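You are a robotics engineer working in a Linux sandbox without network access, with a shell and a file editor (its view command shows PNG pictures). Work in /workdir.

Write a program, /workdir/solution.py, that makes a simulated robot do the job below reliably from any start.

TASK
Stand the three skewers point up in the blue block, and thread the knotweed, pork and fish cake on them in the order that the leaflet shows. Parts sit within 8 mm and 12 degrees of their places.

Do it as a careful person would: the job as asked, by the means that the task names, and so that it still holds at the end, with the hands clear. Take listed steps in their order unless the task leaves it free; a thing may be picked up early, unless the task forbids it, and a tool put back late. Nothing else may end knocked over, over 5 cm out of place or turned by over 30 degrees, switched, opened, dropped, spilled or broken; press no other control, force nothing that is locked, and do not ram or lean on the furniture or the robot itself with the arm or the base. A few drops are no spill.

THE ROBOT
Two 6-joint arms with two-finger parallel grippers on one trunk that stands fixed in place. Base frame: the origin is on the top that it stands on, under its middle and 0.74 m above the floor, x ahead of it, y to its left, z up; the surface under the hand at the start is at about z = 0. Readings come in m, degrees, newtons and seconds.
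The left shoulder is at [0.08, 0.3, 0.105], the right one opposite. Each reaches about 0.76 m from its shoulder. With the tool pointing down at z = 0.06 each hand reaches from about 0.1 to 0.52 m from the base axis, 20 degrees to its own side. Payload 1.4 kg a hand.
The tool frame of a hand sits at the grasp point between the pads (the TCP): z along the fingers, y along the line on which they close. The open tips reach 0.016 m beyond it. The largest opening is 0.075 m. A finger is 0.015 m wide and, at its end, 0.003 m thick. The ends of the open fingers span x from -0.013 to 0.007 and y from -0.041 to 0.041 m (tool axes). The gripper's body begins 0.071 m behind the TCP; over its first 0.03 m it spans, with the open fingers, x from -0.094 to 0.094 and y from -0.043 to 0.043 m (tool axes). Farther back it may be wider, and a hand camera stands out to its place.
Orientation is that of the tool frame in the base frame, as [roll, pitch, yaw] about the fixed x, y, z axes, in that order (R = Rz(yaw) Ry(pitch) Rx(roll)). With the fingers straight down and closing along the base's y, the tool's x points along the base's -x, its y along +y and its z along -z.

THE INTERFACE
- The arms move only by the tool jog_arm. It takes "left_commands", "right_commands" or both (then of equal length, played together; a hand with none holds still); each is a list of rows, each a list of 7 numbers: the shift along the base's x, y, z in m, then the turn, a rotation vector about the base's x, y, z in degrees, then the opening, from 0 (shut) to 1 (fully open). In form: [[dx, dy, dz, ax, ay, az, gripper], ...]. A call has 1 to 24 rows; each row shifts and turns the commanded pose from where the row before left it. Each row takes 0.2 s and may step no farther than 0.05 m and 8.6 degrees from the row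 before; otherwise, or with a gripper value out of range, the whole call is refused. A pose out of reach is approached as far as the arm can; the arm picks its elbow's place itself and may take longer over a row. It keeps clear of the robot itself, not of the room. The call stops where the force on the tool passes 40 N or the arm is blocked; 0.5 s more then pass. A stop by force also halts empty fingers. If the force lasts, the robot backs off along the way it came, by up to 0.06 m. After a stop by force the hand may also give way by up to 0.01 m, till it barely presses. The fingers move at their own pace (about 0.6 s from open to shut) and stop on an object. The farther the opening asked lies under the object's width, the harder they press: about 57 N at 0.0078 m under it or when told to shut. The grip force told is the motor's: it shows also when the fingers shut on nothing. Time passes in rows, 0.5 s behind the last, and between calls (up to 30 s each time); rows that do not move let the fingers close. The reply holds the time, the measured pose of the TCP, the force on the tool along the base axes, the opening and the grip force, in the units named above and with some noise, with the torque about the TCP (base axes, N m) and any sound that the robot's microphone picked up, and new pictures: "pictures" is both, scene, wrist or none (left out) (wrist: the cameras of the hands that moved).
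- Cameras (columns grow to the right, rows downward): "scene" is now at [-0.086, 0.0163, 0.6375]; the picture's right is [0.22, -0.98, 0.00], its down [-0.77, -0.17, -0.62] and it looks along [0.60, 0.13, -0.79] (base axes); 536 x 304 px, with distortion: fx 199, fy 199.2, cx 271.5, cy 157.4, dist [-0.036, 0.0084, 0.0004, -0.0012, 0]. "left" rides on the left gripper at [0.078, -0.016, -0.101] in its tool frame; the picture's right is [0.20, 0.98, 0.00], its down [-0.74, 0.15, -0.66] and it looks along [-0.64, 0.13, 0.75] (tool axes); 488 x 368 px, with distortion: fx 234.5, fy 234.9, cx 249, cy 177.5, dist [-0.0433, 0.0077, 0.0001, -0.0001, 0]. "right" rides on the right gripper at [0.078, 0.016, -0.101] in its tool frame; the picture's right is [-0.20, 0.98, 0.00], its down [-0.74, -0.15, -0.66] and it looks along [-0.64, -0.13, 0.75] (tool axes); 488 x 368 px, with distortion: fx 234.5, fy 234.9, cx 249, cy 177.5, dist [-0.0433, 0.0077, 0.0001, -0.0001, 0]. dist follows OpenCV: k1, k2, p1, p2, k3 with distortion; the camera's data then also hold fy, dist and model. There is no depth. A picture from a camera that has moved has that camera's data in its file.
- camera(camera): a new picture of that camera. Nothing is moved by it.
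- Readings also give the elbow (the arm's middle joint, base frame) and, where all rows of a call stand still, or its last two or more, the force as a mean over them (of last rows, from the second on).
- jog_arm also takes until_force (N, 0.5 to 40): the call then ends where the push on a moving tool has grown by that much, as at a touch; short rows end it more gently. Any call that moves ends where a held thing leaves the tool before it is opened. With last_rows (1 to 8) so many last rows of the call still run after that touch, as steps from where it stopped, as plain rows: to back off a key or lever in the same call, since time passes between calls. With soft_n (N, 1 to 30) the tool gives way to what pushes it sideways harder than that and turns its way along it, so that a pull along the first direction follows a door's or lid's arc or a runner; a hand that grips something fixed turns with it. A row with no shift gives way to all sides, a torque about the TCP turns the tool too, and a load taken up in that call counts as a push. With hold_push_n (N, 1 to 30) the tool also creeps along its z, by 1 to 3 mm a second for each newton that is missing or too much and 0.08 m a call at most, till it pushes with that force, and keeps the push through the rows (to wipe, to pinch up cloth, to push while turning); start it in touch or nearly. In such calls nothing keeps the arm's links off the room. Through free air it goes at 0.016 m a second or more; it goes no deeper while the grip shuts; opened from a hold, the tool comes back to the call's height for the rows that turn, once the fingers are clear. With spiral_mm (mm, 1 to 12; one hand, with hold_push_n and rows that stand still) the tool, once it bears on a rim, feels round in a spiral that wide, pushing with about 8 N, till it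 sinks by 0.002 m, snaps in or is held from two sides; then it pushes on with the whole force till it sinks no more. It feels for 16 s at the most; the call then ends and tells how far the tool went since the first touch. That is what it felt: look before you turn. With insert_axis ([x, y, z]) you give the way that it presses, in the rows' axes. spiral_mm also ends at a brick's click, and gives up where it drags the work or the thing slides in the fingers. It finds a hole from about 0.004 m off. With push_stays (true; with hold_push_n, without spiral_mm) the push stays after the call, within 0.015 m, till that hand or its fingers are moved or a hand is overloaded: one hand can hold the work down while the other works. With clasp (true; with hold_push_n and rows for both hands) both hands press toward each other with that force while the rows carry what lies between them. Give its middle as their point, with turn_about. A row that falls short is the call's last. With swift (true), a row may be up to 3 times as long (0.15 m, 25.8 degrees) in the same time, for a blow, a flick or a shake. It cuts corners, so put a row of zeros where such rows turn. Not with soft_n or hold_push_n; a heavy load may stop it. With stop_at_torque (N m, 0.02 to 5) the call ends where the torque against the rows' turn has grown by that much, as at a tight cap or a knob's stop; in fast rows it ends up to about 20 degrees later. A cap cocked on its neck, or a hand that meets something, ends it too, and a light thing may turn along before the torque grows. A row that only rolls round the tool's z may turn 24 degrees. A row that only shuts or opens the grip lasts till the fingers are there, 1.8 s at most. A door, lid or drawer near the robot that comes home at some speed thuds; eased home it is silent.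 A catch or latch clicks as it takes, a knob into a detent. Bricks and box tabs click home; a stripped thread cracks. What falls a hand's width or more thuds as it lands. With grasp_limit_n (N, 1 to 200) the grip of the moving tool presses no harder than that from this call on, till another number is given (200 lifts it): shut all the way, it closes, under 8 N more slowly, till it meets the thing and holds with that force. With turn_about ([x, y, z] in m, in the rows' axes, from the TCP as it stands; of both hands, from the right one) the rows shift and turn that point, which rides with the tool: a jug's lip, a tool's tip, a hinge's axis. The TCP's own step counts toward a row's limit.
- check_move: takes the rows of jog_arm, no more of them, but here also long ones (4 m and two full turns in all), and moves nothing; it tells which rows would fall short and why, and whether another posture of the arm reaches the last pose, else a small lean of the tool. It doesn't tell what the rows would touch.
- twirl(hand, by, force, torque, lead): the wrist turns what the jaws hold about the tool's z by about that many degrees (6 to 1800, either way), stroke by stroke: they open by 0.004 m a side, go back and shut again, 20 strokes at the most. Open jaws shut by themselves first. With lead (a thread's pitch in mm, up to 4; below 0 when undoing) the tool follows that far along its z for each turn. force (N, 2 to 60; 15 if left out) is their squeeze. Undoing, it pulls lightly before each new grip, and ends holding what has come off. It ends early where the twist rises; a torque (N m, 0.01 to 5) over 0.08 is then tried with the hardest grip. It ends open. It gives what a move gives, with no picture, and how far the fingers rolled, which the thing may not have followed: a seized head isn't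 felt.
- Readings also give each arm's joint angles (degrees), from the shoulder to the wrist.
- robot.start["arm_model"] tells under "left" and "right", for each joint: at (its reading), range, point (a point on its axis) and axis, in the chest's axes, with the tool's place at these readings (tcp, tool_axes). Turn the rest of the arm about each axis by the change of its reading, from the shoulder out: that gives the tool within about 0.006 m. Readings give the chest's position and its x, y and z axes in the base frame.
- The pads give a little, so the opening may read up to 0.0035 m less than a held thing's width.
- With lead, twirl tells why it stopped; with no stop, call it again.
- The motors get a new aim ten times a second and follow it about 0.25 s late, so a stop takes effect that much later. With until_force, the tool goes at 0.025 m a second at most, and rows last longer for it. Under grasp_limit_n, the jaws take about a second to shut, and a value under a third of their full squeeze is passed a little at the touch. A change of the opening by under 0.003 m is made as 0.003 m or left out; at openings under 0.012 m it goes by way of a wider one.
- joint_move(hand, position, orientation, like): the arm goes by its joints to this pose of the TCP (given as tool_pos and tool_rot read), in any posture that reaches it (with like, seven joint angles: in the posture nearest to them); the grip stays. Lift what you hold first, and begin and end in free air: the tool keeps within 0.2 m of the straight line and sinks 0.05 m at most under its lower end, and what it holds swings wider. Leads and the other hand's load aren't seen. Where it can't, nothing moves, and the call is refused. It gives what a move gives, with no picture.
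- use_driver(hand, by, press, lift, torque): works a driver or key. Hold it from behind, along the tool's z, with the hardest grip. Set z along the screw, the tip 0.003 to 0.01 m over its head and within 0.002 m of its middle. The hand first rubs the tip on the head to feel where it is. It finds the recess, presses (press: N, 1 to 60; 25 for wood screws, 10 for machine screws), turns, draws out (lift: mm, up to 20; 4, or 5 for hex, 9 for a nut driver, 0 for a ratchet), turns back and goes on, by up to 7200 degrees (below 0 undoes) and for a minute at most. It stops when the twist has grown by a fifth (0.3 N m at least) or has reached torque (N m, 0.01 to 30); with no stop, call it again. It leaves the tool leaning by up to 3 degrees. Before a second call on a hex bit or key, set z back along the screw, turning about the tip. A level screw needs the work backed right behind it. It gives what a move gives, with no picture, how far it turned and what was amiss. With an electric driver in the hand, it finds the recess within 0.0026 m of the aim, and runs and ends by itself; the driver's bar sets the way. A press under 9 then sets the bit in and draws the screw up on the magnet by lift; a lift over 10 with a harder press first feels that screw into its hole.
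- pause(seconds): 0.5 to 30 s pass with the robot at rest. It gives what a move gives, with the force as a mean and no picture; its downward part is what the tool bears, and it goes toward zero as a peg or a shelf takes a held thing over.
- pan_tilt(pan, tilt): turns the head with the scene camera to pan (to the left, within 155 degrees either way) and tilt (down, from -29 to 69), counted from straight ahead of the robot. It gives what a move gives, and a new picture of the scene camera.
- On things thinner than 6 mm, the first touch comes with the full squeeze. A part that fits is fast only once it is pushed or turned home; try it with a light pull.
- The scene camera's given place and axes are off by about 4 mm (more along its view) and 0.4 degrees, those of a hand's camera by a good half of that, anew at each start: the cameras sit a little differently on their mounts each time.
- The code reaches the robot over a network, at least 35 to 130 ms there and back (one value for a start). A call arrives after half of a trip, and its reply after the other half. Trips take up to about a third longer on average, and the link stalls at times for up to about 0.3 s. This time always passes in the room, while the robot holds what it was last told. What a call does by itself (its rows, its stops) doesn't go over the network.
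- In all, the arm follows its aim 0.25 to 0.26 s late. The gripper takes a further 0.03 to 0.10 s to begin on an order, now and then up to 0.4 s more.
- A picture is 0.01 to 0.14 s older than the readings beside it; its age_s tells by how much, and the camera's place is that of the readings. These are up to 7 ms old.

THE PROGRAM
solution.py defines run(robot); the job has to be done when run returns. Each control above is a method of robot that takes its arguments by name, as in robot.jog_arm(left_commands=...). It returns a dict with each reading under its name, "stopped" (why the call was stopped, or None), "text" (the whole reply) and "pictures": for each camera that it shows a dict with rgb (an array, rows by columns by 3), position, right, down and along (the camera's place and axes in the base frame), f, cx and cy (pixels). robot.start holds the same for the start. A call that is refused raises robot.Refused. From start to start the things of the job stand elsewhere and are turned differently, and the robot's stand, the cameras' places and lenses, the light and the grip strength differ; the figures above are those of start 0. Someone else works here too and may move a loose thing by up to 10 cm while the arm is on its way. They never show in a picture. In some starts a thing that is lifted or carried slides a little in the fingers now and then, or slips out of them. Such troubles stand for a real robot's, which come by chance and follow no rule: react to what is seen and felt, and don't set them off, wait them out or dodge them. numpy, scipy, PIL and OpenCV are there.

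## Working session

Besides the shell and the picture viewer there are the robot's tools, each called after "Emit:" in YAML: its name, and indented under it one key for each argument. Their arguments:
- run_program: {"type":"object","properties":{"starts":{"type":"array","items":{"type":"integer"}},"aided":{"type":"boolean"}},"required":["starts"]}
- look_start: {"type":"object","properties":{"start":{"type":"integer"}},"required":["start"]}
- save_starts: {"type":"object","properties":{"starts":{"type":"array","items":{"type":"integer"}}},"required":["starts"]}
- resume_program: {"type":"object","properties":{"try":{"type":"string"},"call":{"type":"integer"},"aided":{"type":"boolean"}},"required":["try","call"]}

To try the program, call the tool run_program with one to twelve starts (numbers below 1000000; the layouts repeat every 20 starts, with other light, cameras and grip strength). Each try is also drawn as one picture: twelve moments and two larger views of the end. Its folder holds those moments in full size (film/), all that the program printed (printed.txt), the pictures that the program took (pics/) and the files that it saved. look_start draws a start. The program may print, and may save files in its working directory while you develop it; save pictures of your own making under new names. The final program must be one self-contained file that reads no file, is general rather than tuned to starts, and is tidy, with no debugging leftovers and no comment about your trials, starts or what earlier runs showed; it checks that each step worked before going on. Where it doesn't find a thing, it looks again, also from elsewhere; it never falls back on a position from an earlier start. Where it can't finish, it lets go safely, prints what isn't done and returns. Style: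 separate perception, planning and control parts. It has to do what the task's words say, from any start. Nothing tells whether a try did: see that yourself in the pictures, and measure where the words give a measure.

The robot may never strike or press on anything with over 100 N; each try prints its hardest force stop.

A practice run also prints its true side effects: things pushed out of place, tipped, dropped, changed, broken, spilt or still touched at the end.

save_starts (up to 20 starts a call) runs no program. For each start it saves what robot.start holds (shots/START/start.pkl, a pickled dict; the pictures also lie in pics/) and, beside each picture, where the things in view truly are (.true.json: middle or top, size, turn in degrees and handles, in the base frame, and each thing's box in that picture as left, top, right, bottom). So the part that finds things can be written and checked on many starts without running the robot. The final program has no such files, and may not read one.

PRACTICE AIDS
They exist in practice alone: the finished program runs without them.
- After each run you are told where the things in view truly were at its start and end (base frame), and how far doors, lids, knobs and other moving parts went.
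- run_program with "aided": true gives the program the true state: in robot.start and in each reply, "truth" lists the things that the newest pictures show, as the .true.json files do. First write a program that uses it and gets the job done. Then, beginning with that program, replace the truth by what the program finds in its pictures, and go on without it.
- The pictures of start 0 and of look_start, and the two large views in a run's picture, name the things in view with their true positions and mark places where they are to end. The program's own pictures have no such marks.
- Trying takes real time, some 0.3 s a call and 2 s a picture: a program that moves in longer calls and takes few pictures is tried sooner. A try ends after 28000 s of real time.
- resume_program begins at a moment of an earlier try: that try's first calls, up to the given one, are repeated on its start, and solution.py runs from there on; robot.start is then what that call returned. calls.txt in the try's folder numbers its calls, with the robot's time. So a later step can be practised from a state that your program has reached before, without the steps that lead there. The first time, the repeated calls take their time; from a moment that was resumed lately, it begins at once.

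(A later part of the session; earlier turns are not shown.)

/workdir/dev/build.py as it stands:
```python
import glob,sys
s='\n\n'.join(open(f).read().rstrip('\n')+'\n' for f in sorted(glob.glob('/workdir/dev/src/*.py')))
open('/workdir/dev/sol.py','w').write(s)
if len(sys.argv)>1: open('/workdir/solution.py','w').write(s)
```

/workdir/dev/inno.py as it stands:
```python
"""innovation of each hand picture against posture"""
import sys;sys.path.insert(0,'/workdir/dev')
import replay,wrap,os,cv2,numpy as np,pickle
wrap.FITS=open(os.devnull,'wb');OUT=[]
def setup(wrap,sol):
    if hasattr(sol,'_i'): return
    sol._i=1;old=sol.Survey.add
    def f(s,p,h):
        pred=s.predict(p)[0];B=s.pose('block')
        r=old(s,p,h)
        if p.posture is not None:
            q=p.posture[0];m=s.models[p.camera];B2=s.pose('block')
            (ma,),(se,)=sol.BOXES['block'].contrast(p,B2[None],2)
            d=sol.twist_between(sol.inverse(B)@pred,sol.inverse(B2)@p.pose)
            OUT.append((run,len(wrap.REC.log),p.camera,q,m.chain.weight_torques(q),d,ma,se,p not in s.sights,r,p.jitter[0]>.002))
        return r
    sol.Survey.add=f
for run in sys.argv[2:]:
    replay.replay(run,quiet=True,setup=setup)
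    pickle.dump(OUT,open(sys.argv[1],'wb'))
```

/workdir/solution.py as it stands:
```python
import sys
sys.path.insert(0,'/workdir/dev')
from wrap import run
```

View /workdir/tmp/m.png

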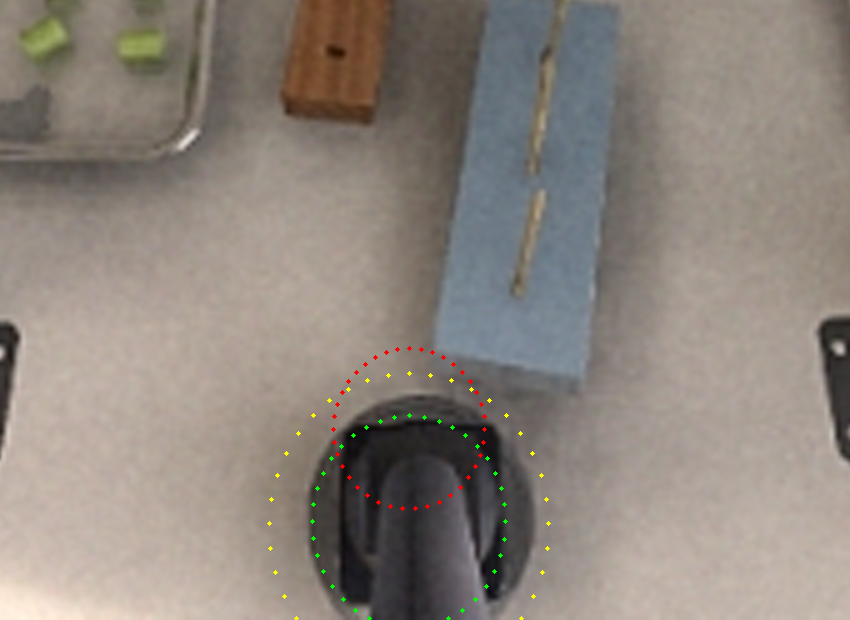

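```bash
cd /workdir/tmp; sleep 420; cat i0.txt i1.txt; cat d0.txt d1.txt | grep -c cpu; pgrep -fa "dry.py|inno.py" | cut -c1-60
```

```text
85
```

```bash
cd /workdir/tmp; cat d0.txt d1.txt | grep -v -E "cpu|Done\.$" | cut -c1-170 | awk '/^==/{h=$0;next}{print h" "$0}' | tail -n +6; cat > t4.py <<'EOF'
import pickle,numpy as np
np.set_printoptions(precision=1,suppress=True,linewidth=200)
D=pickle.load(open('i0.pkl','rb'))+pickle.load(open('i1.pkl','rb'))
D=[d for d in D if d[1]>45 and d[7]>.3 and not d[10]]
print(len(D))
rot=np.array([np.degrees(np.linalg.norm(d[5][:3])) for d in D]);tq=np.array([d[4] for d in D]);q=np.degrees([d[3] for d in D]);m=np.array([d[6]/d[7] for d in D])
print('rot pct',np.percentile(rot,[50,90,99]).round(2),'m',np.percentile(m,[1,5,50]).round(2))
for name,x,edges in (('tq3',tq[:,3],[-2,-.3,0,.15,.3,.6,1,3]),('tq1',tq[:,1],[-5,0,1,2,3,5,8,20]),('tq4',tq[:,4],[-1,-.4,-.2,-.05,.05,.2,.4,1]),('q4',q[:,4],[0,20,30,45,90,135,150,160,180])):
    for a,b in zip(edges,edges[1:]):
        s=(x>=a)&(x<b)
        if s.any(): print(name,a,b,s.sum(),'rot med %.2f max %.2f  m min %.2f'%(np.median(rot[s]),rot[s].max(),m[s].min()),'dropped',sum(D[i][8] for i in np.flatnonzero(s)))
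for i in np.flatnonzero((rot>.6)|(m<.45)|np.array([d[8] for d in D])): d=D[i];print(d[0][-2:],d[1],d[2],q[i],tq[i],'rot %.2f m %.2f seen %.2f'%(rot[i],m[i],d[7]),d[8],d[9])
EOF
python3 t4.py
```

```text
== 14,0.136,0.080,33 [149] Setback: the skewer needs another grip.
== 19,0.211,0.091,17 [262] Setback: the left arm does not get to its goal.
== 14,0.159,0.018,33 [152] Setback: the skewer needs another grip.
== 16,0.187,0.092,66 [258] Setback: the left arm does not get to its goal.
924
rot pct [0.1 0.1 0.3] m [0.2 0.3 0.6]
tq3 -2 -0.3 10 rot med 0.04 max 0.18  m min 0.03 dropped 1
tq3 -0.3 0 28 rot med 0.04 max 0.33  m min 0.01 dropped 2
tq3 0 0.15 23 rot med 0.06 max 0.34  m min 0.23 dropped 1
tq3 0.15 0.3 18 rot med 0.08 max 0.18  m min 0.40 dropped 1
tq3 0.3 0.6 222 rot med 0.05 max 0.38  m min 0.21 dropped 0
tq3 0.6 1 563 rot med 0.06 max 0.44  m min 0.28 dropped 0
tq3 1 3 60 rot med 0.07 max 0.44  m min 0.06 dropped 1
tq1 -5 0 75 rot med 0.10 max 0.44  m min 0.39 dropped 0
tq1 0 1 34 rot med 0.08 max 0.33  m min 0.04 dropped 1
tq1 1 2 115 rot med 0.06 max 0.44  m min 0.01 dropped 2
tq1 2 3 107 rot med 0.05 max 0.38  m min 0.29 dropped 0
tq1 3 5 201 rot med 0.05 max 0.24  m min 0.06 dropped 2
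tq1 5 8 259 rot med 0.06 max 0.24  m min 0.24 dropped 1
tq1 8 20 133 rot med 0.05 max 0.29  m min 0.21 dropped 0
tq4 -1 -0.4 1 rot med 0.34 max 0.34  m min 0.52 dropped 0
tq4 -0.4 -0.2 26 rot med 0.08 max 0.44  m min 0.36 dropped 0
tq4 -0.2 -0.05 135 rot med 0.06 max 0.26  m min 0.28 dropped 0
tq4 -0.05 0.05 254 rot med 0.06 max 0.32  m min 0.29 dropped 0
tq4 0.05 0.2 205 rot med 0.06 max 0.44  m min 0.06 dropped 1
tq4 0.2 0.4 242 rot med 0.05 max 0.39  m min 0.31 dropped 2
tq4 0.4 1 61 rot med 0.07 max 0.38  m min 0.01 dropped 3
q4 0 20 15 rot med 0.05 max 0.33  m min 0.01 dropped 3
q4 20 30 33 rot med 0.10 max 0.38  m min 0.43 dropped 0
q4 30 45 93 rot med 0.06 max 0.34  m min 0.39 dropped 0
q4 45 90 521 rot med 0.06 max 0.44  m min 0.06 dropped 3
q4 90 135 252 rot med 0.06 max 0.44  m min 0.28 dropped 0
q4 150 160 10 rot med 0.08 max 0.40  m min 0.52 dropped 0
21 179 right [ 64.5 -11.7 141.9  17.  103.  -93. ] [ 0.   3.7  5.4  0.8 -0.1 -0. ] rot 0.06 m 0.44 seen 0.80 False []
21 184 right [ 64.5 -11.7 141.9  17.  103.  -92.9] [ 0.   3.7  5.4  0.8 -0.1 -0. ] rot 0.03 m 0.44 seen 0.72 False []
21 335 right [ 48.1  25.2  83.6  43.6  83.  -11.5] [ 0.   9.4  5.8  0.7  0.1 -0. ] rot 0.14 m 0.33 seen 0.48 False []
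21 372 left [  6.2  -1.5 137.    4.7  25.8 -45.5] [0.  4.9 5.1 0.8 0.4 0. ] rot 0.10 m 0.43 seen 0.59 False []
21 503 right [ 13.3   6.1 109.8  39.9  41.1  47.3] [0.  6.5 5.6 0.6 0.4 0. ] rot 0.05 m 0.44 seen 0.65 False []
21 507 right [ 13.3   6.1 109.8  39.8  41.1  47.3] [0.  6.5 5.6 0.6 0.4 0. ] rot 0.05 m 0.43 seen 0.81 False []
21 510 right [ -0.2 -10.1 127.7  61.7  60.1 -83.6] [ 0.   3.6  5.1  0.2  0.3 -0. ] rot 0.00 m 0.42 seen 0.62 True []
21 528 right [ 48.4  24.2  76.2  50.8  83.2 -11.3] [ 0.   9.3  5.8  0.8  0.1 -0. ] rot 0.05 m 0.35 seen 0.34 False []
24 124 right [ -2.2  -4.7 135.   70.3  63.6 100.8] [ 0.   3.5  4.2 -0.3  0.2 -0. ] rot 0.18 m 0.36 seen 0.49 False []
24 130 right [ -2.2  -4.8 135.1  70.3  63.6 100.8] [ 0.   3.5  4.2 -0.3  0.2 -0. ] rot 0.04 m 0.33 seen 0.56 False []
24 133 right [ -2.2  -4.8 135.1  70.3  63.6 100.8] [ 0.   3.5  4.2 -0.3  0.2 -0. ] rot 0.03 m 0.34 seen 0.59 False []
24 136 right [ -2.2  -4.8 135.1  70.3  63.6 100.8] [ 0.   3.5  4.2 -0.3  0.2 -0. ] rot 0.03 m 0.34 seen 0.60 False []
24 139 right [ -2.2  -4.8 135.1  70.3  63.6 100.8] [ 0.   3.5  4.2 -0.3  0.2 -0. ] rot 0.03 m 0.35 seen 0.60 False []
24 144 right [ -2.1  -4.8 135.1  70.2  63.5 100.9] [ 0.   3.5  4.2 -0.3  0.2 -0. ] rot 0.05 m 0.35 seen 0.60 False []
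24 319 right [-40.6 -55.1 141.7  72.   17.9  50.4] [ 0.  -1.6  5.3  0.5  0.5  0. ] rot 0.04 m 0.43 seen 0.46 False []
29 230 left [ 74.4  18.4  69.   80.2  78.8 -47.4] [ 0.   8.   5.3  0.4  0.1 -0. ] rot 0.02 m 0.29 seen 0.37 False []
29 231 right [ 24.8  13.8 113.8  68.7  63.4  94.6] [ 0.   6.4  4.4 -0.2  0.2 -0. ] rot 0.14 m 0.41 seen 0.48 False []
29 236 left [ 74.8  18.2  74.4  75.8  79.7 -48.6] [ 0.   8.   5.4  0.4  0.1 -0. ] rot 0.04 m 0.24 seen 0.41 False []
29 237 right [ 24.8  13.8 113.9  68.6  63.4  94.6] [ 0.   6.4  4.4 -0.2  0.2 -0. ] rot 0.04 m 0.40 seen 0.48 False []
29 242 left [ 74.7  18.4  74.6  75.8  79.5 -48.7] [ 0.   8.   5.4  0.4  0.1 -0. ] rot 0.04 m 0.25 seen 0.41 False []
29 243 right [ 24.8  13.8 113.9  68.6  63.3  94.6] [ 0.   6.4  4.4 -0.2  0.2 -0. ] rot 0.04 m 0.39 seen 0.48 False []
29 246 right [ 24.8  13.8 113.9  68.6  63.3  94.6] [ 0.   6.4  4.4 -0.2  0.2 -0. ] rot 0.02 m 0.41 seen 0.48 False []
29 249 right [ 24.8  13.9 113.9  68.7  63.3  94.6] [ 0.   6.4  4.4 -0.2  0.2 -0. ] rot 0.03 m 0.43 seen 0.48 False []
29 253 left [ 74.5  18.3  72.4  77.5  79.8 -48.6] [ 0.   8.   5.4  0.4  0.1 -0. ] rot 0.03 m 0.26 seen 0.41 False []
29 254 right [ 24.8  13.8 113.9  68.6  63.3  94.6] [ 0.   6.4  4.4 -0.2  0.2 -0. ] rot 0.02 m 0.35 seen 0.48 False []
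29 259 left [ 74.6  17.9  74.5  76.3  78.7 -52.4] [ 0.   8.   5.4  0.4  0.1 -0. ] rot 0.04 m 0.24 seen 0.39 False []
29 260 right [ 24.8  13.8 113.9  68.6  63.3  94.6] [ 0.   6.4  4.4 -0.2  0.2 -0. ] rot 0.01 m 0.33 seen 0.48 False []
29 265 left [ 74.4  18.4  75.   75.9  78.6 -51.9] [ 0.   8.   5.4  0.4  0.1 -0. ] rot 0.02 m 0.23 seen 0.41 False []
29 266 right [ 24.8  13.8 113.9  68.6  63.3  94.7] [ 0.   6.4  4.4 -0.2  0.2 -0. ] rot 0.01 m 0.37 seen 0.48 False []
29 271 left [ 74.3  18.5  74.3  76.6  78.3 -52.4] [ 0.   8.   5.4  0.4  0.1 -0. ] rot 0.04 m 0.21 seen 0.40 False []
29 272 right [ 24.8  13.8 113.9  68.6  63.3  94.7] [ 0.   6.4  4.4 -0.2  0.2 -0. ] rot 0.01 m 0.41 seen 0.48 False []
29 277 left [ 74.2  17.7  75.9  75.3  78.3 -52.1] [ 0.   8.   5.4  0.4  0.1 -0. ] rot 0.03 m 0.31 seen 0.41 False []
29 278 right [ 24.8  13.8 114.   68.6  63.3  94.7] [ 0.   6.4  4.4 -0.2  0.2 -0. ] rot 0.02 m 0.40 seen 0.48 False []
29 283 left [ 74.6  18.4  74.5  76.5  78.7 -52.4] [ 0.   8.   5.4  0.4  0.1 -0. ] rot 0.03 m 0.27 seen 0.41 False []
29 284 right [ 24.8  13.8 114.   68.6  63.3  94.7] [ 0.   6.4  4.4 -0.2  0.2 -0. ] rot 0.02 m 0.40 seen 0.48 False []
29 287 right [ 24.8  13.8 114.   68.6  63.3  94.7] [ 0.   6.4  4.4 -0.2  0.2 -0. ] rot 0.01 m 0.43 seen 0.48 False []
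29 290 right [ 24.8  13.9 113.9  68.7  63.3  94.6] [ 0.   6.4  4.4 -0.2  0.2 -0. ] rot 0.02 m 0.42 seen 0.48 False []
29 294 left [ 74.3  20.7  62.8  85.6  78.5 -52.9] [ 0.   8.1  5.2  0.4  0.1 -0. ] rot 0.10 m 0.26 seen 0.36 False []
29 295 right [ 24.8  13.9 113.9  68.7  63.3  94.6] [ 0.   6.4  4.4 -0.2  0.2 -0. ] rot 0.01 m 0.42 seen 0.48 False []
29 404 left [75.   5.6 84.3 59.5 94.2 11.9] [ 0.   6.6  5.7  0.8 -0.  -0. ] rot 0.07 m 0.43 seen 0.40 False []
29 410 left [75.1  4.5 85.6 59.1 94.1 12. ] [ 0.   6.4  5.7  0.8 -0.  -0. ] rot 0.06 m 0.45 seen 0.41 False []
29 418 left [74.9  5.1 82.5 61.8 94.  11.9] [ 0.   6.4  5.7  0.8 -0.  -0. ] rot 0.04 m 0.42 seen 0.40 False []
29 479 left [52.9 -6.1 94.9 59.  84.2 -7.8] [ 0.   4.8  5.7  0.8  0.  -0. ] rot 0.01 m 0.44 seen 0.33 False []
29 497 right [ 63.9 -19.9 107.5  59.7  78.3 -14.5] [0.  2.9 5.7 0.8 0.1 0. ] rot 0.09 m 0.44 seen 0.57 False []
29 501 right [ 62.7 -20.3 108.5  58.8  77.  -15.5] [0.  2.8 5.7 0.8 0.1 0. ] rot 0.04 m 0.45 seen 0.54 False []
29 515 right [ 63.  -19.5 105.1  61.5  77.4 -15.1] [0.  2.9 5.7 0.8 0.1 0. ] rot 0.04 m 0.39 seen 0.54 False []
29 607 left [ 72.1   3.1 100.5  46.4  82.6  -8.2] [ 0.   6.3  5.9  0.8  0.1 -0. ] rot 0.05 m 0.43 seen 0.32 False []
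30 161 left [ 41.7 -25.9 137.   40.8  91.4  79.3] [ 0.   2.1  5.8  0.8 -0.   0. ] rot 0.12 m 0.38 seen 0.49 False []
30 167 left [ 41.7 -26.  137.1  40.8  91.4  79.3] [ 0.   2.1  5.8  0.8 -0.   0. ] rot 0.08 m 0.31 seen 0.48 False []
30 173 left [ 41.6 -25.9 137.1  40.7  91.3  79.2] [ 0.   2.1  5.8  0.8 -0.   0. ] rot 0.06 m 0.31 seen 0.51 False []
30 179 left [ 41.7 -26.  137.1  40.7  91.3  79.2] [ 0.   2.1  5.8  0.8 -0.   0. ] rot 0.05 m 0.31 seen 0.50 False []
30 182 left [ 41.7 -26.  137.2  40.7  91.3  79.2] [ 0.   2.1  5.8  0.8 -0.   0. ] rot 0.07 m 0.32 seen 0.51 False []
30 185 left [ 41.7 -26.  137.2  40.7  91.3  79.2] [ 0.   2.1  5.8  0.8 -0.   0. ] rot 0.04 m 0.34 seen 0.51 False []
30 188 left [ 41.7 -26.  137.2  40.7  91.3  79.3] [ 0.   2.1  5.8  0.8 -0.   0. ] rot 0.04 m 0.29 seen 0.51 False []
30 192 left [ 41.7 -25.9 137.2  40.6  91.3  79.2] [ 0.   2.1  5.8  0.8 -0.   0. ] rot 0.01 m 0.29 seen 0.51 False []
30 196 right [ 13.1  -6.  123.   64.1  59.3 -97.2] [0.  4.2 5.1 0.1 0.3 0. ] rot 0.05 m 0.31 seen 0.67 False []
30 255 right [ 11.7  -6.1 124.   41.2  64.7 -51.3] [0.  4.6 5.5 0.6 0.2 0. ] rot 0.10 m 0.42 seen 0.69 False []
30 392 left [ 26.4 -47.5 140.5  66.4  53.2  70.8] [ 0.  -0.6  5.6  0.6  0.3  0. ] rot 0.17 m 0.44 seen 0.77 False []
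30 395 left [ 26.4 -47.5 140.5  66.4  53.1  70.7] [ 0.  -0.7  5.6  0.6  0.3  0. ] rot 0.13 m 0.43 seen 0.67 False []
30 398 left [ 26.4 -47.6 140.5  66.4  53.2  70.7] [ 0.  -0.7  5.6  0.6  0.3  0. ] rot 0.12 m 0.41 seen 0.76 False []
30 510 left [ 14.2 -13.6 145.3  35.9  30.9  51.3] [0.  2.9 4.9 0.4 0.4 0. ] rot 0.08 m 0.42 seen 0.72 False []
30 514 left [ 14.2 -13.5 145.3  35.9  30.8  51.3] [0.  2.9 4.9 0.4 0.4 0. ] rot 0.07 m 0.43 seen 0.72 False []
30 517 left [ 14.2 -13.5 145.3  35.9  30.8  51.3] [0.  2.9 4.9 0.4 0.4 0. ] rot 0.07 m 0.39 seen 0.72 False []
30 520 left [ 14.2 -13.6 145.4  35.9  30.8  51.3] [0.  2.9 4.9 0.4 0.4 0. ] rot 0.06 m 0.44 seen 0.71 False []
31 216 right [-45.5 -19.1 157.5  55.2  19.7  43. ] [ 0.   1.3  4.1 -0.1  0.5  0. ] rot 0.00 m 0.01 seen 0.96 True ['block']
31 226 right [-59.2 -22.8 161.8  61.1  16.1  39.3] [ 0.   0.7  4.  -0.2  0.5  0. ] rot 0.00 m 0.04 seen 0.91 True ['block']
31 236 right [-53.2 -12.  158.3  64.7  14.8  28.8] [ 0.   1.6  3.4 -0.3  0.4  0. ] rot 0.00 m 0.03 seen 0.89 True ['block']
31 245 right [-18.2 -16.3 122.1  77.2  64.2 -31.5] [0.  2.8 5.2 0.1 0.2 0. ] rot 0.09 m 0.44 seen 0.82 False []
31 266 right [-18.1 -16.3 122.2  77.2  64.2 -31.4] [0.  2.8 5.2 0.1 0.2 0. ] rot 0.09 m 0.45 seen 0.82 False []
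31 281 right [-28.7 -19.6 129.3  62.3  59.9  93.2] [0.  2.6 5.4 0.3 0.3 0. ] rot 0.20 m 0.45 seen 0.36 False []
31 334 right [ -8.  -19.3 135.   48.8  70.1 -37.3] [ 0.   2.7  5.5  0.5  0.2 -0. ] rot 0.06 m 0.39 seen 0.55 False []
31 388 right [-41.5 -26.  135.8  72.2  16.3  44.8] [0.  1.5 5.2 0.1 0.5 0. ] rot 0.04 m 0.31 seen 0.83 False []
31 393 right [-41.5 -26.  135.8  72.4  16.3  44.2] [0.  1.5 5.2 0.1 0.5 0. ] rot 0.04 m 0.28 seen 0.87 False []
31 397 right [-41.4 -26.  135.8  72.4  16.3  44.3] [0.  1.5 5.2 0.1 0.5 0. ] rot 0.02 m 0.23 seen 0.48 False []
31 401 right [-41.5 -25.8 135.8  72.7  16.3  44. ] [0.  1.5 5.2 0.1 0.5 0. ] rot 0.06 m 0.28 seen 0.94 False []
32 94 left [ 37.7  -8.4  96.6  71.6  87.  -13.1] [0.  4.3 5.5 0.6 0.  0. ] rot 0.10 m 0.39 seen 1.00 False []
32 190 right [ 18.2 -20.2 134.7  58.8  61.4 -78.1] [ 0.   2.4  5.3  0.3  0.2 -0. ] rot 0.09 m 0.40 seen 0.74 False []
32 219 right [  2.5 -30.3 140.3  58.5  62.9 -68.9] [ 0.   1.2  5.4  0.4  0.2 -0. ] rot 0.13 m 0.40 seen 0.78 False []
32 276 right [  6.  -23.1 138.1  40.   73.5 -34.6] [ 0.   2.4  5.7  0.7  0.1 -0. ] rot 0.03 m 0.41 seen 0.65 False []
32 359 left [ 13.3 -19.1 144.8   7.7  25.3  84.6] [ 0.   2.8  5.6  0.8  0.3 -0. ] rot 0.05 m 0.43 seen 0.71 False []
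32 545 left [-24.4 -27.2 137.4  69.   61.2 -98.9] [0.  1.4 5.2 0.2 0.3 0. ] rot 0.18 m 0.40 seen 0.50 False []
33 63 right [ 71.2  -6.9 137.   15.8 104.5 -91.6] [ 0.   4.4  5.4  0.9 -0.1  0. ] rot 0.18 m 0.38 seen 0.56 False []
33 69 right [ 71.3  -6.8 137.1  15.8 104.6 -91.6] [ 0.   4.4  5.4  0.9 -0.1  0. ] rot 0.07 m 0.35 seen 0.56 False []
33 75 right [ 71.3  -6.8 137.   15.9 104.6 -91.6] [ 0.   4.4  5.4  0.9 -0.1  0. ] rot 0.06 m 0.35 seen 0.56 False []
33 78 right [ 71.2  -6.8 137.   15.9 104.6 -91.6] [ 0.   4.4  5.4  0.9 -0.1  0. ] rot 0.03 m 0.35 seen 0.56 False []
33 81 right [ 71.2  -6.8 137.   15.8 104.6 -91.6] [ 0.   4.4  5.4  0.9 -0.1  0. ] rot 0.07 m 0.35 seen 0.56 False []
33 84 right [ 71.2  -6.8 137.1  15.8 104.6 -91.6] [ 0.   4.4  5.4  0.9 -0.1  0. ] rot 0.04 m 0.35 seen 0.56 False []
33 89 right [ 71.3  -6.8 137.1  15.8 104.6 -91.6] [ 0.   4.4  5.4  0.9 -0.1  0. ] rot 0.03 m 0.36 seen 0.56 False []
33 111 right [ 72.3  -8.7 140.1  16.6 115.3 -75.7] [ 0.   4.   5.3  0.8 -0.2  0. ] rot 0.12 m 0.43 seen 0.66 False []
33 116 right [ 72.3  -8.5 140.   16.7 115.3 -75.7] [ 0.   4.   5.3  0.8 -0.2  0. ] rot 0.06 m 0.43 seen 0.66 False []
33 122 right [ 72.3  -8.5 140.1  16.6 115.3 -75.7] [ 0.   4.   5.3  0.8 -0.2  0. ] rot 0.05 m 0.43 seen 0.66 False []
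33 128 right [ 72.3  -8.5 140.1  16.7 115.3 -75.7] [ 0.   4.   5.3  0.8 -0.2  0. ] rot 0.04 m 0.44 seen 0.66 False []
33 134 right [ 72.3  -8.5 140.1  16.7 115.3 -75.7] [ 0.   4.   5.3  0.8 -0.2  0. ] rot 0.03 m 0.43 seen 0.66 False []
33 137 right [ 72.3  -8.5 140.1  16.7 115.3 -75.7] [ 0.   4.   5.3  0.8 -0.2  0. ] rot 0.07 m 0.45 seen 0.66 False []
33 140 right [ 72.3  -8.5 140.1  16.7 115.3 -75.7] [ 0.   4.   5.3  0.8 -0.2  0. ] rot 0.04 m 0.45 seen 0.66 False []
33 143 right [ 72.3  -8.5 140.1  16.7 115.3 -75.7] [ 0.   4.   5.3  0.8 -0.2  0. ] rot 0.03 m 0.43 seen 0.66 False []
33 148 right [ 72.3  -8.5 140.1  16.6 115.3 -75.7] [ 0.   4.   5.3  0.8 -0.2  0. ] rot 0.02 m 0.45 seen 0.66 False []
33 322 left [ 75.7 -32.6 134.9  51.  117.8 -92.8] [ 0.   1.2  5.8  0.7 -0.2  0. ] rot 0.08 m 0.45 seen 1.00 False []
33 326 left [ 75.7 -32.6 134.9  51.  117.8 -92.8] [ 0.   1.2  5.8  0.7 -0.2  0. ] rot 0.05 m 0.36 seen 0.69 False []
33 329 left [ 75.7 -32.6 134.9  51.  117.8 -92.8] [ 0.   1.2  5.8  0.7 -0.2  0. ] rot 0.05 m 0.44 seen 1.00 False []
33 359 right [ 11.1 -25.9 119.5  64.7  74.4  51. ] [ 0.   1.9  5.6  0.6  0.1 -0. ] rot 0.03 m 0.40 seen 0.38 False []
33 477 right [ 64.7 -31.1 126.8  55.1  98.6 -97. ] [ 0.   1.4  5.8  0.8 -0.1  0. ] rot 0.05 m 0.41 seen 0.67 False []
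33 483 right [ 64.7 -31.2 126.8  55.1  98.6 -97. ] [ 0.   1.4  5.8  0.8 -0.1  0. ] rot 0.04 m 0.41 seen 0.67 False []
33 489 right [ 64.7 -31.2 126.8  55.1  98.5 -97.2] [ 0.   1.4  5.8  0.8 -0.1  0. ] rot 0.04 m 0.41 seen 0.67 False []
33 492 right [ 64.7 -31.2 126.8  55.1  98.6 -97. ] [ 0.   1.4  5.8  0.8 -0.1  0. ] rot 0.03 m 0.28 seen 0.52 False []
33 496 right [ 64.7 -31.2 126.9  55.1  98.5 -97.2] [ 0.   1.4  5.8  0.8 -0.1  0. ] rot 0.03 m 0.36 seen 0.67 False []
33 501 right [ 33.2 -25.8 138.9  43.3 108.4  35.2] [ 0.   2.   5.7  0.7 -0.2  0. ] rot 0.06 m 0.36 seen 0.38 False []
39 152 left [ 62.8  12.3  78.7  79.3  79.5 -52.3] [0.  7.1 5.3 0.4 0.1 0. ] rot 0.08 m 0.25 seen 0.52 False []
39 158 left [ 63.2  11.3  84.4  74.1  80.5 -48.1] [0.  7.1 5.4 0.4 0.1 0. ] rot 0.04 m 0.31 seen 0.55 False []
39 164 left [ 63.2  10.7  86.2  72.5  80.6 -48.2] [0.  7.  5.4 0.4 0.1 0. ] rot 0.04 m 0.32 seen 0.56 False []
39 170 left [ 63.   11.1  85.3  73.4  80.4 -48.3] [0.  7.  5.4 0.4 0.1 0. ] rot 0.05 m 0.31 seen 0.56 False []
39 176 left [ 63.1  11.1  85.8  73.1  80.4 -48.8] [0.  7.  5.4 0.4 0.1 0. ] rot 0.05 m 0.30 seen 0.56 False []
39 187 left [ 62.9  13.5  73.2  83.3  80.3 -48.7] [0.  7.2 5.2 0.4 0.1 0. ] rot 0.07 m 0.29 seen 0.51 False []
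39 192 right [ 20.   15.1 101.5  68.6  62.7 -94.8] [0.  7.2 5.  0.  0.2 0. ] rot 0.00 m 0.41 seen 0.70 True []
39 250 right [ 14.5  -7.8 125.9  53.1  64.5 -66.5] [0.  4.1 5.3 0.3 0.2 0. ] rot 0.16 m 0.43 seen 0.79 False []
39 291 left [ 59.9  -1.2  92.6  61.2  79.2 -23.7] [0.  5.5 5.7 0.7 0.1 0. ] rot 0.02 m 0.40 seen 0.45 False []
39 292 right [ 27.3 -61.2 151.8  26.9  61.6  57.9] [ 0.  -1.2  6.1  1.2  0.1  0. ] rot 0.44 m 0.45 seen 0.68 False []
39 297 left [ 59.8  -2.7  94.4  60.2  79.5 -23.5] [0.  5.3 5.7 0.8 0.1 0. ] rot 0.09 m 0.41 seen 0.46 False []
39 302 right [ 27.4 -61.2 151.8  26.8  61.7  58. ] [ 0.  -1.3  6.1  1.2  0.1  0. ] rot 0.10 m 0.39 seen 0.59 False []
39 305 left [ 59.9  -1.8  91.1  62.9  79.5 -23.5] [0.  5.4 5.7 0.8 0.1 0. ] rot 0.06 m 0.38 seen 0.44 False []
39 306 right [ 27.2 -61.2 151.9  26.8  61.6  58. ] [ 0.  -1.2  6.1  1.2  0.1  0. ] rot 0.31 m 0.39 seen 0.68 False []
39 394 right [62.  -1.4 91.2 62.7 89.6 -3.9] [0.  5.5 5.7 0.7 0.  0. ] rot 0.12 m 0.44 seen 0.53 False []
39 409 right [ 34.7  -9.  110.6  55.7  77.3  52.1] [0.  4.4 5.7 0.6 0.1 0. ] rot 0.04 m 0.34 seen 0.60 False []
39 413 right [ 34.7  -9.  110.6  55.7  77.3  52.1] [0.  4.4 5.7 0.6 0.1 0. ] rot 0.05 m 0.35 seen 0.61 False []
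39 415 left [ 34.6 -14.7 149.5 -16.4  46.  -23.8] [0.  3.3 5.5 1.1 0.2 0. ] rot 0.00 m 0.06 seen 0.32 True []
39 416 right [ 34.7  -9.1 110.7  55.7  77.3  52.1] [0.  4.4 5.7 0.6 0.1 0. ] rot 0.05 m 0.34 seen 0.51 False []
39 420 right [ 34.7  -9.  110.6  55.8  77.4  52.2] [0.  4.4 5.7 0.6 0.1 0. ] rot 0.03 m 0.31 seen 0.61 False []
39 466 right [ 46.5 -27.8 126.6  54.9  85.4  75.9] [0.  1.9 5.8 0.7 0.  0. ] rot 0.07 m 0.42 seen 0.79 False []
39 469 right [ 46.6 -27.7 126.5  55.   85.4  75.9] [0.  1.9 5.8 0.7 0.  0. ] rot 0.03 m 0.44 seen 0.67 False []
39 473 right [ 46.6 -27.7 126.5  55.   85.4  75.9] [0.  1.9 5.8 0.7 0.  0. ] rot 0.07 m 0.41 seen 0.79 False []
39 505 right [58.   6.7 96.4 49.4 97.7 10. ] [ 0.   6.8  5.8  0.7 -0.1  0. ] rot 0.09 m 0.41 seen 0.32 False []
39 510 right [58.   8.6 78.7 64.8 97.6 10. ] [ 0.   6.9  5.6  0.8 -0.1  0. ] rot 0.03 m 0.41 seen 0.34 False []
39 530 right [ 39.6  -5.7 108.1  47.4  92.6  72.3] [ 0.   5.   5.9  0.8 -0.   0. ] rot 0.02 m 0.43 seen 0.31 False []
39 533 right [ 39.6  -5.6 108.   47.5  92.7  72.3] [ 0.   5.   5.9  0.8 -0.   0. ] rot 0.01 m 0.43 seen 0.32 False []
39 537 right [ 39.6  -5.7 108.   47.5  92.6  72.2] [ 0.   5.   5.9  0.8 -0.   0. ] rot 0.01 m 0.42 seen 0.32 False []
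```

```bash
cd /workdir; python3 dev/build.py; wc -l dev/src/* dev/sol.py; ls; ls tmp | head -80
```

```text
   281 dev/src/00_head.py
    46 dev/src/05_body.py
   649 dev/src/10_vision.py
   317 dev/src/20_world.py
   534 dev/src/30_plan.py
   157 dev/src/40_hand.py
   493 dev/src/50_job.py
  2487 dev/sol.py
  4964 total
dev
pics
runs
shots
solution.py
start0
tmp
a
a.png
a.py
b
card.png
cases.txt
d0.txt
d1.txt
dry0,0.164,-0.022,23.txt
dry0,0.177,-0.071,23.txt
dry0,0.244,-0.118,23.txt
dry0,0.310,-0.106,23.txt
dry0,0.352,-0.055,23.txt
dry0,0.357,-0.005,23.txt
dry0.txt
dry0_old.txt
dry1,0.252,0.078,81.txt
dry1,0.256,0.028,81.txt
dry1,0.431,0.012,81.txt
dry1,0.431,0.109,81.txt
dry1.txt
dry10,0.157,-0.003,-11.txt
dry10,0.170,0.046,-11.txt
dry10,0.191,-0.077,-11.txt
dry10,0.328,-0.065,-11.txt
dry10,0.349,-0.020,-11.txt
dry10.txt
dry11,0.225,-0.062,43.txt
dry11,0.238,-0.013,43.txt
dry11,0.248,-0.124,43.txt
dry11.txt
dry12,0.178,-0.016,-54.txt
dry12,0.200,0.046,-54.txt
dry12.txt
dry13,0.224,0.002,-90.txt
dry13,0.228,-0.048,-90.txt
dry13,0.410,-0.048,-90.txt
dry13,0.415,0.002,-90.txt
dry13.txt
dry14,0.136,0.080,33.txt
dry14,0.159,0.018,33.txt
dry14,0.200,-0.011,33.txt
dry14,0.266,-0.011,33.txt
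dry14,0.317,0.032,33.txt
dry14.txt
dry15,0.117,0.130,-9.txt
dry15,0.151,0.056,-9.txt
dry15,0.214,0.033,-9.txt
dry15,0.262,0.046,-9.txt
dry15,0.288,0.193,-9.txt
dry15.txt
dry16,0.182,0.042,66.txt
dry16,0.187,0.092,66.txt
dry16,0.204,-0.004,66.txt
dry16,0.362,0.010,66.txt
dry16,0.374,0.075,66.txt
dry16.txt
dry17,0.102,0.031,-55.txt
dry17,0.131,0.072,-55.txt
dry17.txt
dry18,0.170,-0.005,-71.txt
dry18,0.183,-0.053,-71.txt
dry18,0.183,0.044,-71.txt
dry18,0.358,-0.038,-71.txt
dry18,0.363,0.012,-71.txt
dry18.txt
dry19,0.177,0.034,17.txt
dry19,0.182,-0.016,17.txt
dry19,0.211,-0.057,17.txt
dry19,0.211,0.091,17.txt
dry19,0.256,0.112,17.txt
dry19,0.335,0.091,17.txt
dry19,0.364,-0.016,17.txt
dry19,0.368,0.034,17.txt
dry19.txt
dry2,0.205,-0.024,-44.txt
dry2,0.227,0.038,-44.txt
dry2.txt
dry3,0.164,0.031,-14.txt
dry3,0.176,-0.035,-14.txt
```

```bash
cd /workdir; cat dev/src/00_head* dev/src/05_body*
```

```text
"""Stand three skewers in the blue block and thread the food on them as the leaflet shows.

The file has four parts: the arms' geometry, perception, planning and control. Lengths are
in metres, angles in radians unless a name says otherwise, and poses are 4 x 4 matrices in
the base frame. A twist is a turn about a pose's own origin followed by a shift, base axes.
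"""
import contextlib
import functools
import heapq
import itertools
from dataclasses import dataclass, field

import cv2
import numpy as np
from scipy.spatial.transform import Rotation

SIDES = ("left", "right")
OUTWARD = {"left": 1.0, "right": -1.0}
UP = np.array([0.0, 0.0, 1.0])
DEG = np.pi / 180

# The things of the job
BOX_SIZE = {"block": (0.2, 0.072, 0.04), "holder": (0.16, 0.05, 0.026)}
SLOT_PITCH = {"block": 0.062, "holder": 0.05}
SLOT_FLOOR = {"block": 0.009, "holder": 0.006}
SKEWER_LENGTH, SKEWER_RADIUS = 0.15, 0.002
PADDLE = (0.01, 0.004, 0.028)
RING_SIZE = {"knotweed": (0.009, 0.024), "pork": (0.0135, 0.022), "fish cake": (0.0115, 0.022)}
HOLE_RADIUS = 0.0042
TRAY_SIZE = (0.2, 0.17, 0.018)
FLOOR = 0.001

# The leaflet, from the middle of its foot: three blue drawings, and the finished stacks
CARD_SIZE, CARD_LEAN = (0.42, 0.31), 30 * DEG
DRAWN_BLOCK = np.array([(0, 0), (0.081, -0.011), (0.091, -0.001), (0.091, 0.015), (0.011, 0.026),
                        (0, 0.016)])
BLUE_PATCHES = (DRAWN_BLOCK + (-0.1975, 0.189), DRAWN_BLOCK + (0.0045, 0.049),
                np.array([(0.105, 0.0535), (0.197, 0.0535), (0.197, 0.0865), (0.105, 0.0865)]))
DRAWN_STACKS = np.array([(0.0248, 0.0696, 0), (0.05, 0.0666, 0), (0.0748, 0.0634, 0)])
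DRAWN_RING_STEP = np.array([0, 0.0097, 0])
DRAWN_HUES = {"knotweed": 39, "pork": -32, "fish cake": 12}
SKEWERS, LAYERS = 3, 4

# The hand, in tool axes: rows of (z, x of the far edge, thickness) outline a finger
FULL_OPENING = 0.075
FINGER = np.array([(0.016, -0.007, 0.003), (0.0, -0.022, 0.006), (-0.02, -0.04, 0.012),
                   (-0.038, -0.06, 0.019), (-0.05, -0.095, 0.024), (-0.075, -0.095, 0.025)])
FINGER_FRONT = 0.006
PAD = np.array([-0.003, 0, 0.008])


class Setback(Exception):
    """A step did not work out."""


# =========================================================================================
# Geometry
# =========================================================================================

def unit(v):
    v = np.asarray(v, float)
    return v / np.maximum(np.linalg.norm(v, axis=-1, keepdims=True), 1e-12)


def length(v):
    return np.linalg.norm(v, axis=-1)


def ramp(x, low, high):
    return np.clip((x - low) / (high - low), 0, 1)


def wrap(angle, period=2 * np.pi):
    return (angle + period / 2) % period - period / 2


def turn(vector):
    """Rotation matrices of rotation vectors."""
    vector = np.asarray(vector, float)
    return Rotation.from_rotvec(vector.reshape(-1, 3)).as_matrix().reshape(*vector.shape, 3)


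def frame(rotation=np.eye(3), origin=(0, 0, 0)):
    rotation, origin = np.asarray(rotation, float), np.asarray(origin, float)
    pose = np.zeros(np.broadcast_shapes(rotation.shape[:-2], origin.shape[:-1]) + (4, 4))
    pose[..., :3, :3], pose[..., :3, 3], pose[..., 3, 3] = rotation, origin, 1
    return pose


def inverse(pose):
    back = np.swapaxes(pose[..., :3, :3], -1, -2)
    return frame(back, -(back @ pose[..., :3, 3:])[..., 0])


def apply(pose, points):
    """Points (n, 3) or one point, carried by one pose or by many."""
    points = np.asarray(points, float)
    if points.ndim == 1:
        return pose[..., :3, :3] @ points + pose[..., :3, 3]
    return points @ np.swapaxes(pose[..., :3, :3], -1, -2) + pose[..., None, :3, 3]


def nudged(pose, twist):
    twist = np.asarray(twist, float)
    return frame(turn(twist[..., :3]) @ pose[..., :3, :3], pose[..., :3, 3] + twist[..., 3:])


def shifted(pose, shift):
    return frame(pose[..., :3, :3], pose[..., :3, 3] + shift)


def twist_between(start, end):
    spin = Rotation.from_matrix(end[:3, :3] @ start[:3, :3].T).as_rotvec()
    return np.r_[spin, end[:3, 3] - start[:3, 3]]


def twists_along(poses):
    return np.array([twist_between(a, b) for a, b in zip(poses, poses[1:])])


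def straight(start, end, step=0.005):
    """Poses along the straight way between two poses, with both ends."""
    twist = twist_between(start, end)
    count = int(max(length(twist[3:]), 0.15 * length(twist[:3])) / step) + 2
    return nudged(start, np.linspace(0, 1, count)[:, None] * twist)


def on_table(x, y, yaw):
    return frame(turn(np.multiply.outer(yaw, UP)), np.stack(np.broadcast_arrays(x, y, 0.0), -1))


def place_of(pose):
    """The x, y and yaw of a pose on the table."""
    return np.r_[pose[:2, 3], heading(pose[:3, 0])]


def heading(vector):
    return np.arctan2(vector[..., 1], vector[..., 0])


def along(axis, origin):
    """A pose whose z is the given axis."""
    z = unit(axis)
    x = unit(np.cross(np.eye(3)[np.argmin(np.abs(z))], z))
    return frame(np.c_[x, np.cross(z, x), z], origin)


def tool_pose(origin, azimuth, tilt, roll=0.0):
    """Fingers tilted from straight down toward an azimuth, the camera under them."""
    return frame(turn(np.multiply.outer(azimuth, UP)) @ turn(np.multiply.outer(tilt, [0, -1, 0]))
                 @ np.diag([-1.0, 1, -1]) @ turn(np.multiply.outer(roll, UP)), origin)


def grid(*axes):
    """All combinations of the values, as one flat array for each axis."""
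    return [a.ravel() for a in np.meshgrid(*axes, indexing="ij")]


class Chain:
    """The nominal kinematics of one arm, for one posture or many at a time."""

    JOINTS = [0, 1, 3, 4, 5, 6]
    MASSES = np.array([1.4, 1.0, 0.45, 0.4, 0.7])

    def __init__(self, model, chest):
        self.limits = np.radians(model["range"])[self.JOINTS]
        self.zero = np.radians(model["at"])[self.JOINTS]
        self.points = np.array(model["point"])[self.JOINTS] + chest
        self.axes = unit(np.array(model["axis"])[self.JOINTS])
        rotation = Rotation.from_matrix(np.transpose(model["tool_axes"])).as_matrix()
        self.tool = frame(rotation, np.add(model["tcp"], chest))
        square = np.r_[self.zero[:4], np.pi / 2, self.zero[5]]
        self.tool, self.points, self.axes = self.forward(square)
        self.zero = square
        reach = (self.points[4] - self.points[5]) @ self.axes[5]
        self.wrist = self.points[5] + reach * self.axes[5]

    def forward(self, q):
        """The tool's pose, and a point on each joint's axis with that axis."""
        turns = turn((np.asarray(q) - self.zero)[..., None] * self.axes)
        link, points, axes = frame(origin=np.zeros(turns.shape[:-3] + (3,))), [], []
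        for i, (point, axis) in enumerate(zip(self.points, self.axes)):
            points.append(apply(link, point))
            axes.append(link[..., :3, :3] @ axis)
            link = link @ frame(turns[..., i, :, :], point - turns[..., i, :, :] @ point)
        return link @ self.tool, np.stack(points, -2), np.stack(axes, -2)

    def backward(self, pose):
        """The elbow-up joint angles for a pose; NaN where it is out of reach."""
        motion = pose @ inverse(self.tool)
        wrist = apply(motion, self.wrist) - self.points[0]
        swing = wrap(heading(wrist) - heading(self.wrist - self.points[0]))
        back = turn(np.multiply.outer(-swing, UP))
        pitch_axis, yaw_axis = self.axes[1], self.axes[4]
        basis = np.c_[pitch_axis, yaw_axis, np.cross(pitch_axis, yaw_axis)]
        m = basis.T @ back @ motion[..., :3, :3] @ basis
        pitch = np.arctan2(-m[..., 1, 2], m[..., 2, 2])
        yaw = np.arcsin(np.clip(m[..., 0, 2], -1, 1))
        roll = np.arctan2(-m[..., 0, 1], m[..., 0, 0]) * np.sign(basis[:, 2] @ self.axes[5])

        def planar(v):
            return v @ np.cross(pitch_axis, UP) - 1j * (v @ UP)

        upper, fore = planar(np.diff(self.points[1:4], axis=0))
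        goal = (planar((back @ wrist[..., None])[..., 0] + self.points[0] - self.points[1])
                - planar(self.wrist - self.points[3]) * np.exp(1j * pitch))
        cosine = (abs(goal) ** 2 - abs(upper) ** 2 - abs(fore) ** 2) / (2 * abs(upper * fore))
        bend = np.arccos(np.clip(cosine, -1, 1)) - np.angle(fore / upper)
        lift = np.angle(goal / (upper + fore * np.exp(1j * bend)))
        q = self.zero + np.stack([swing * self.axes[0, 2], lift, bend,
                                  wrap(pitch - lift - bend), yaw, roll], -1)
        usable = (abs(cosine) < 0.98) & (length(wrist[..., :2]) > 0.07)
        return np.where(usable[..., None], q, np.nan)

    def weight_torques(self, q):
        tool, points, axes = self.forward(q)
        centres = np.stack([points[..., 1:3, :].mean(-2), points[..., 2:4, :].mean(-2),
                            points[..., 3, :], points[..., 4, :],
                            apply(tool, [-0.044, 0, -0.09])], -2)
        borne = self.MASSES * (np.arange(1, 6) >= np.arange(6)[:, None])
        moments = borne @ centres - borne.sum(1)[:, None] * points
        return (axes * np.cross(moments, -9.81 * UP)).sum(-1)


class ArmModel:
    """Where an arm truly is for given readings.

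    The errors are those of the base's pose, of each joint's zero, of its sag under the
    arm's weight and of its play, and that of the camera's mount.
    """

    BASE, ZERO, SAG, PLAY, MOUNT = (slice(6 * i, 6 * i + 6) for i in range(5))
    USUAL = np.r_[np.zeros(12), np.radians([0, 0.04, 0.04, 0.5, 1.2, 0]),
                  np.radians([-0.09, 0, 0, 0, 0, 0]), np.zeros(6)]
    SPREAD = np.r_[np.radians([1, 1, 0.3]), [0.015] * 3, np.radians([1, 1.2, 1.5, 3, 2, 2]),
                   np.radians([0.001, 0.05, 0.07, 0.4, 1.2, 0.01]),
                   np.radians([0.04, 0.02, 0.02, 0.02, 0.03, 0.05]),
                   np.radians([0.25] * 3), [0.002] * 3]

    def __init__(self, chain):
        self.chain = chain
        self.errors = self.USUAL.copy()

    def base(self):
        foot = frame(origin=self.chain.points[0])
        return nudged(foot, self.errors[self.BASE]) @ inverse(foot)

    def bend(self, q, play):
        e = self.errors
        return e[self.ZERO] + e[self.SAG] * self.chain.weight_torques(q) + e[self.PLAY] * play

    def forward(self, q, play=0.0):
        """The true pose of the tool, and true points and directions of the joints' axes."""
        tool, points, axes = self.chain.forward(q + self.bend(q, play))
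        base = self.base()
        return base @ tool, apply(base, points), axes @ base[:3, :3].T

    def backward(self, pose, play=0.0):
        """The joint readings at which the tool truly is at a pose."""
        q = self.chain.backward(inverse(self.base()) @ pose)
        return q - self.bend(np.nan_to_num(q - self.errors[self.ZERO]), play)

    def room(self, q):
        """How far a posture is from the nearest joint limit."""
        low, high = self.chain.limits.T
        return np.nan_to_num(np.minimum(q - low, high - q).min(-1), nan=-np.pi)

    def lens(self, given):
        """The camera's true pose in the tool frame."""
        return nudged(given, self.errors[self.MOUNT])

    def camera(self, q, play, given):
        """The camera's true pose, and the twist that each error gives it."""
        tool, points, axes = self.forward(q, play)
        pose = tool @ self.lens(given)
        eye = pose[:3, 3]
        joints = np.r_[axes.T, np.cross(axes, eye - points).T]
        base = np.eye(6)
        base[3:, :3] = np.cross(np.eye(3), eye - points[0]).T
        return pose, np.hstack([base, joints, joints * self.chain.weight_torques(q),
                                joints * play, np.kron(np.eye(2), tool[:3, :3])])
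def filled(low, high, radius):
    """Spheres (x, y, z, radius) that fill a box."""
    rows = [np.linspace(a + radius, b - radius, int(max(b - a - radius, 0) / (1.4 * radius)) + 1)
            if b - a > 2.4 * radius else [(a + b) / 2] for a, b in zip(low, high)]
    return np.stack(grid(*rows, [radius]), -1)


def rod(start, end, radius, count):
    """Spheres along one line or many."""
    shares = np.linspace(0, 1, count)[:, None]
    centres = np.multiply(1 - shares, np.expand_dims(start, -2)) + shares * np.expand_dims(end, -2)
    return np.concatenate([centres, np.full(centres.shape[:-1] + (1,), radius)], -1)


def carried(pose, spheres):
    centres = apply(pose, spheres[:, :3])
    return np.concatenate([centres, np.broadcast_to(spheres[:, 3:], centres[..., :1].shape)], -1)


@functools.lru_cache(maxsize=64)
def hand_spheres(side, opening):
    """The fingers, the gripper's body and the camera, in tool axes."""
    finger, z = [], FINGER[0, 0]
    while z > FINGER[-1, 0] + 0.02:
        thickness = np.interp(-z, -FINGER[:, 0], FINGER[:, 2])
        radius = max(0.6 * thickness, 0.002)
        far = np.interp(radius - z, -FINGER[:, 0], FINGER[:, 1])
        finger.append(filled((far, opening / 2, z - 2 * radius),
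                             (FINGER_FRONT, opening / 2 + 2 * radius, z), radius))
        z -= 1.4 * radius
    finger = np.vstack(finger)
    camera = (0.084, -0.016 * OUTWARD[side], -0.107)
    root = filled((-0.095, opening / 2 + 0.008, -0.072), (0.006, opening / 2 + 0.028, -0.05), 0.01)
    finger = np.vstack([finger, root])
    return np.vstack([finger, finger * [1, -1, 1, 1],
                      filled((-0.095, -0.047, -0.095), (0.004, 0.047, -0.063), 0.015),
                      rod((-0.044, 0, -0.1), (-0.044, 0, -0.18), 0.032, 5),
                      rod((0, 0, -0.107), camera, 0.007, 8), rod(camera, camera, 0.02, 1)])


def link_spheres(points):
    """The upper arm, forearm and wrist, from the points on the joints' axes."""
    shoulder, elbow, pitch, yaw = (points[..., i, :] for i in range(1, 5))
    bracket = elbow + 0.055 * unit(np.cross(np.cross(pitch - elbow, UP), pitch - elbow))
    return np.concatenate([rod((shoulder + elbow) / 2, elbow, 0.045, 4),
                           rod(bracket, pitch, 0.045, 7), rod(pitch, yaw, 0.04, 3)], -2)
```

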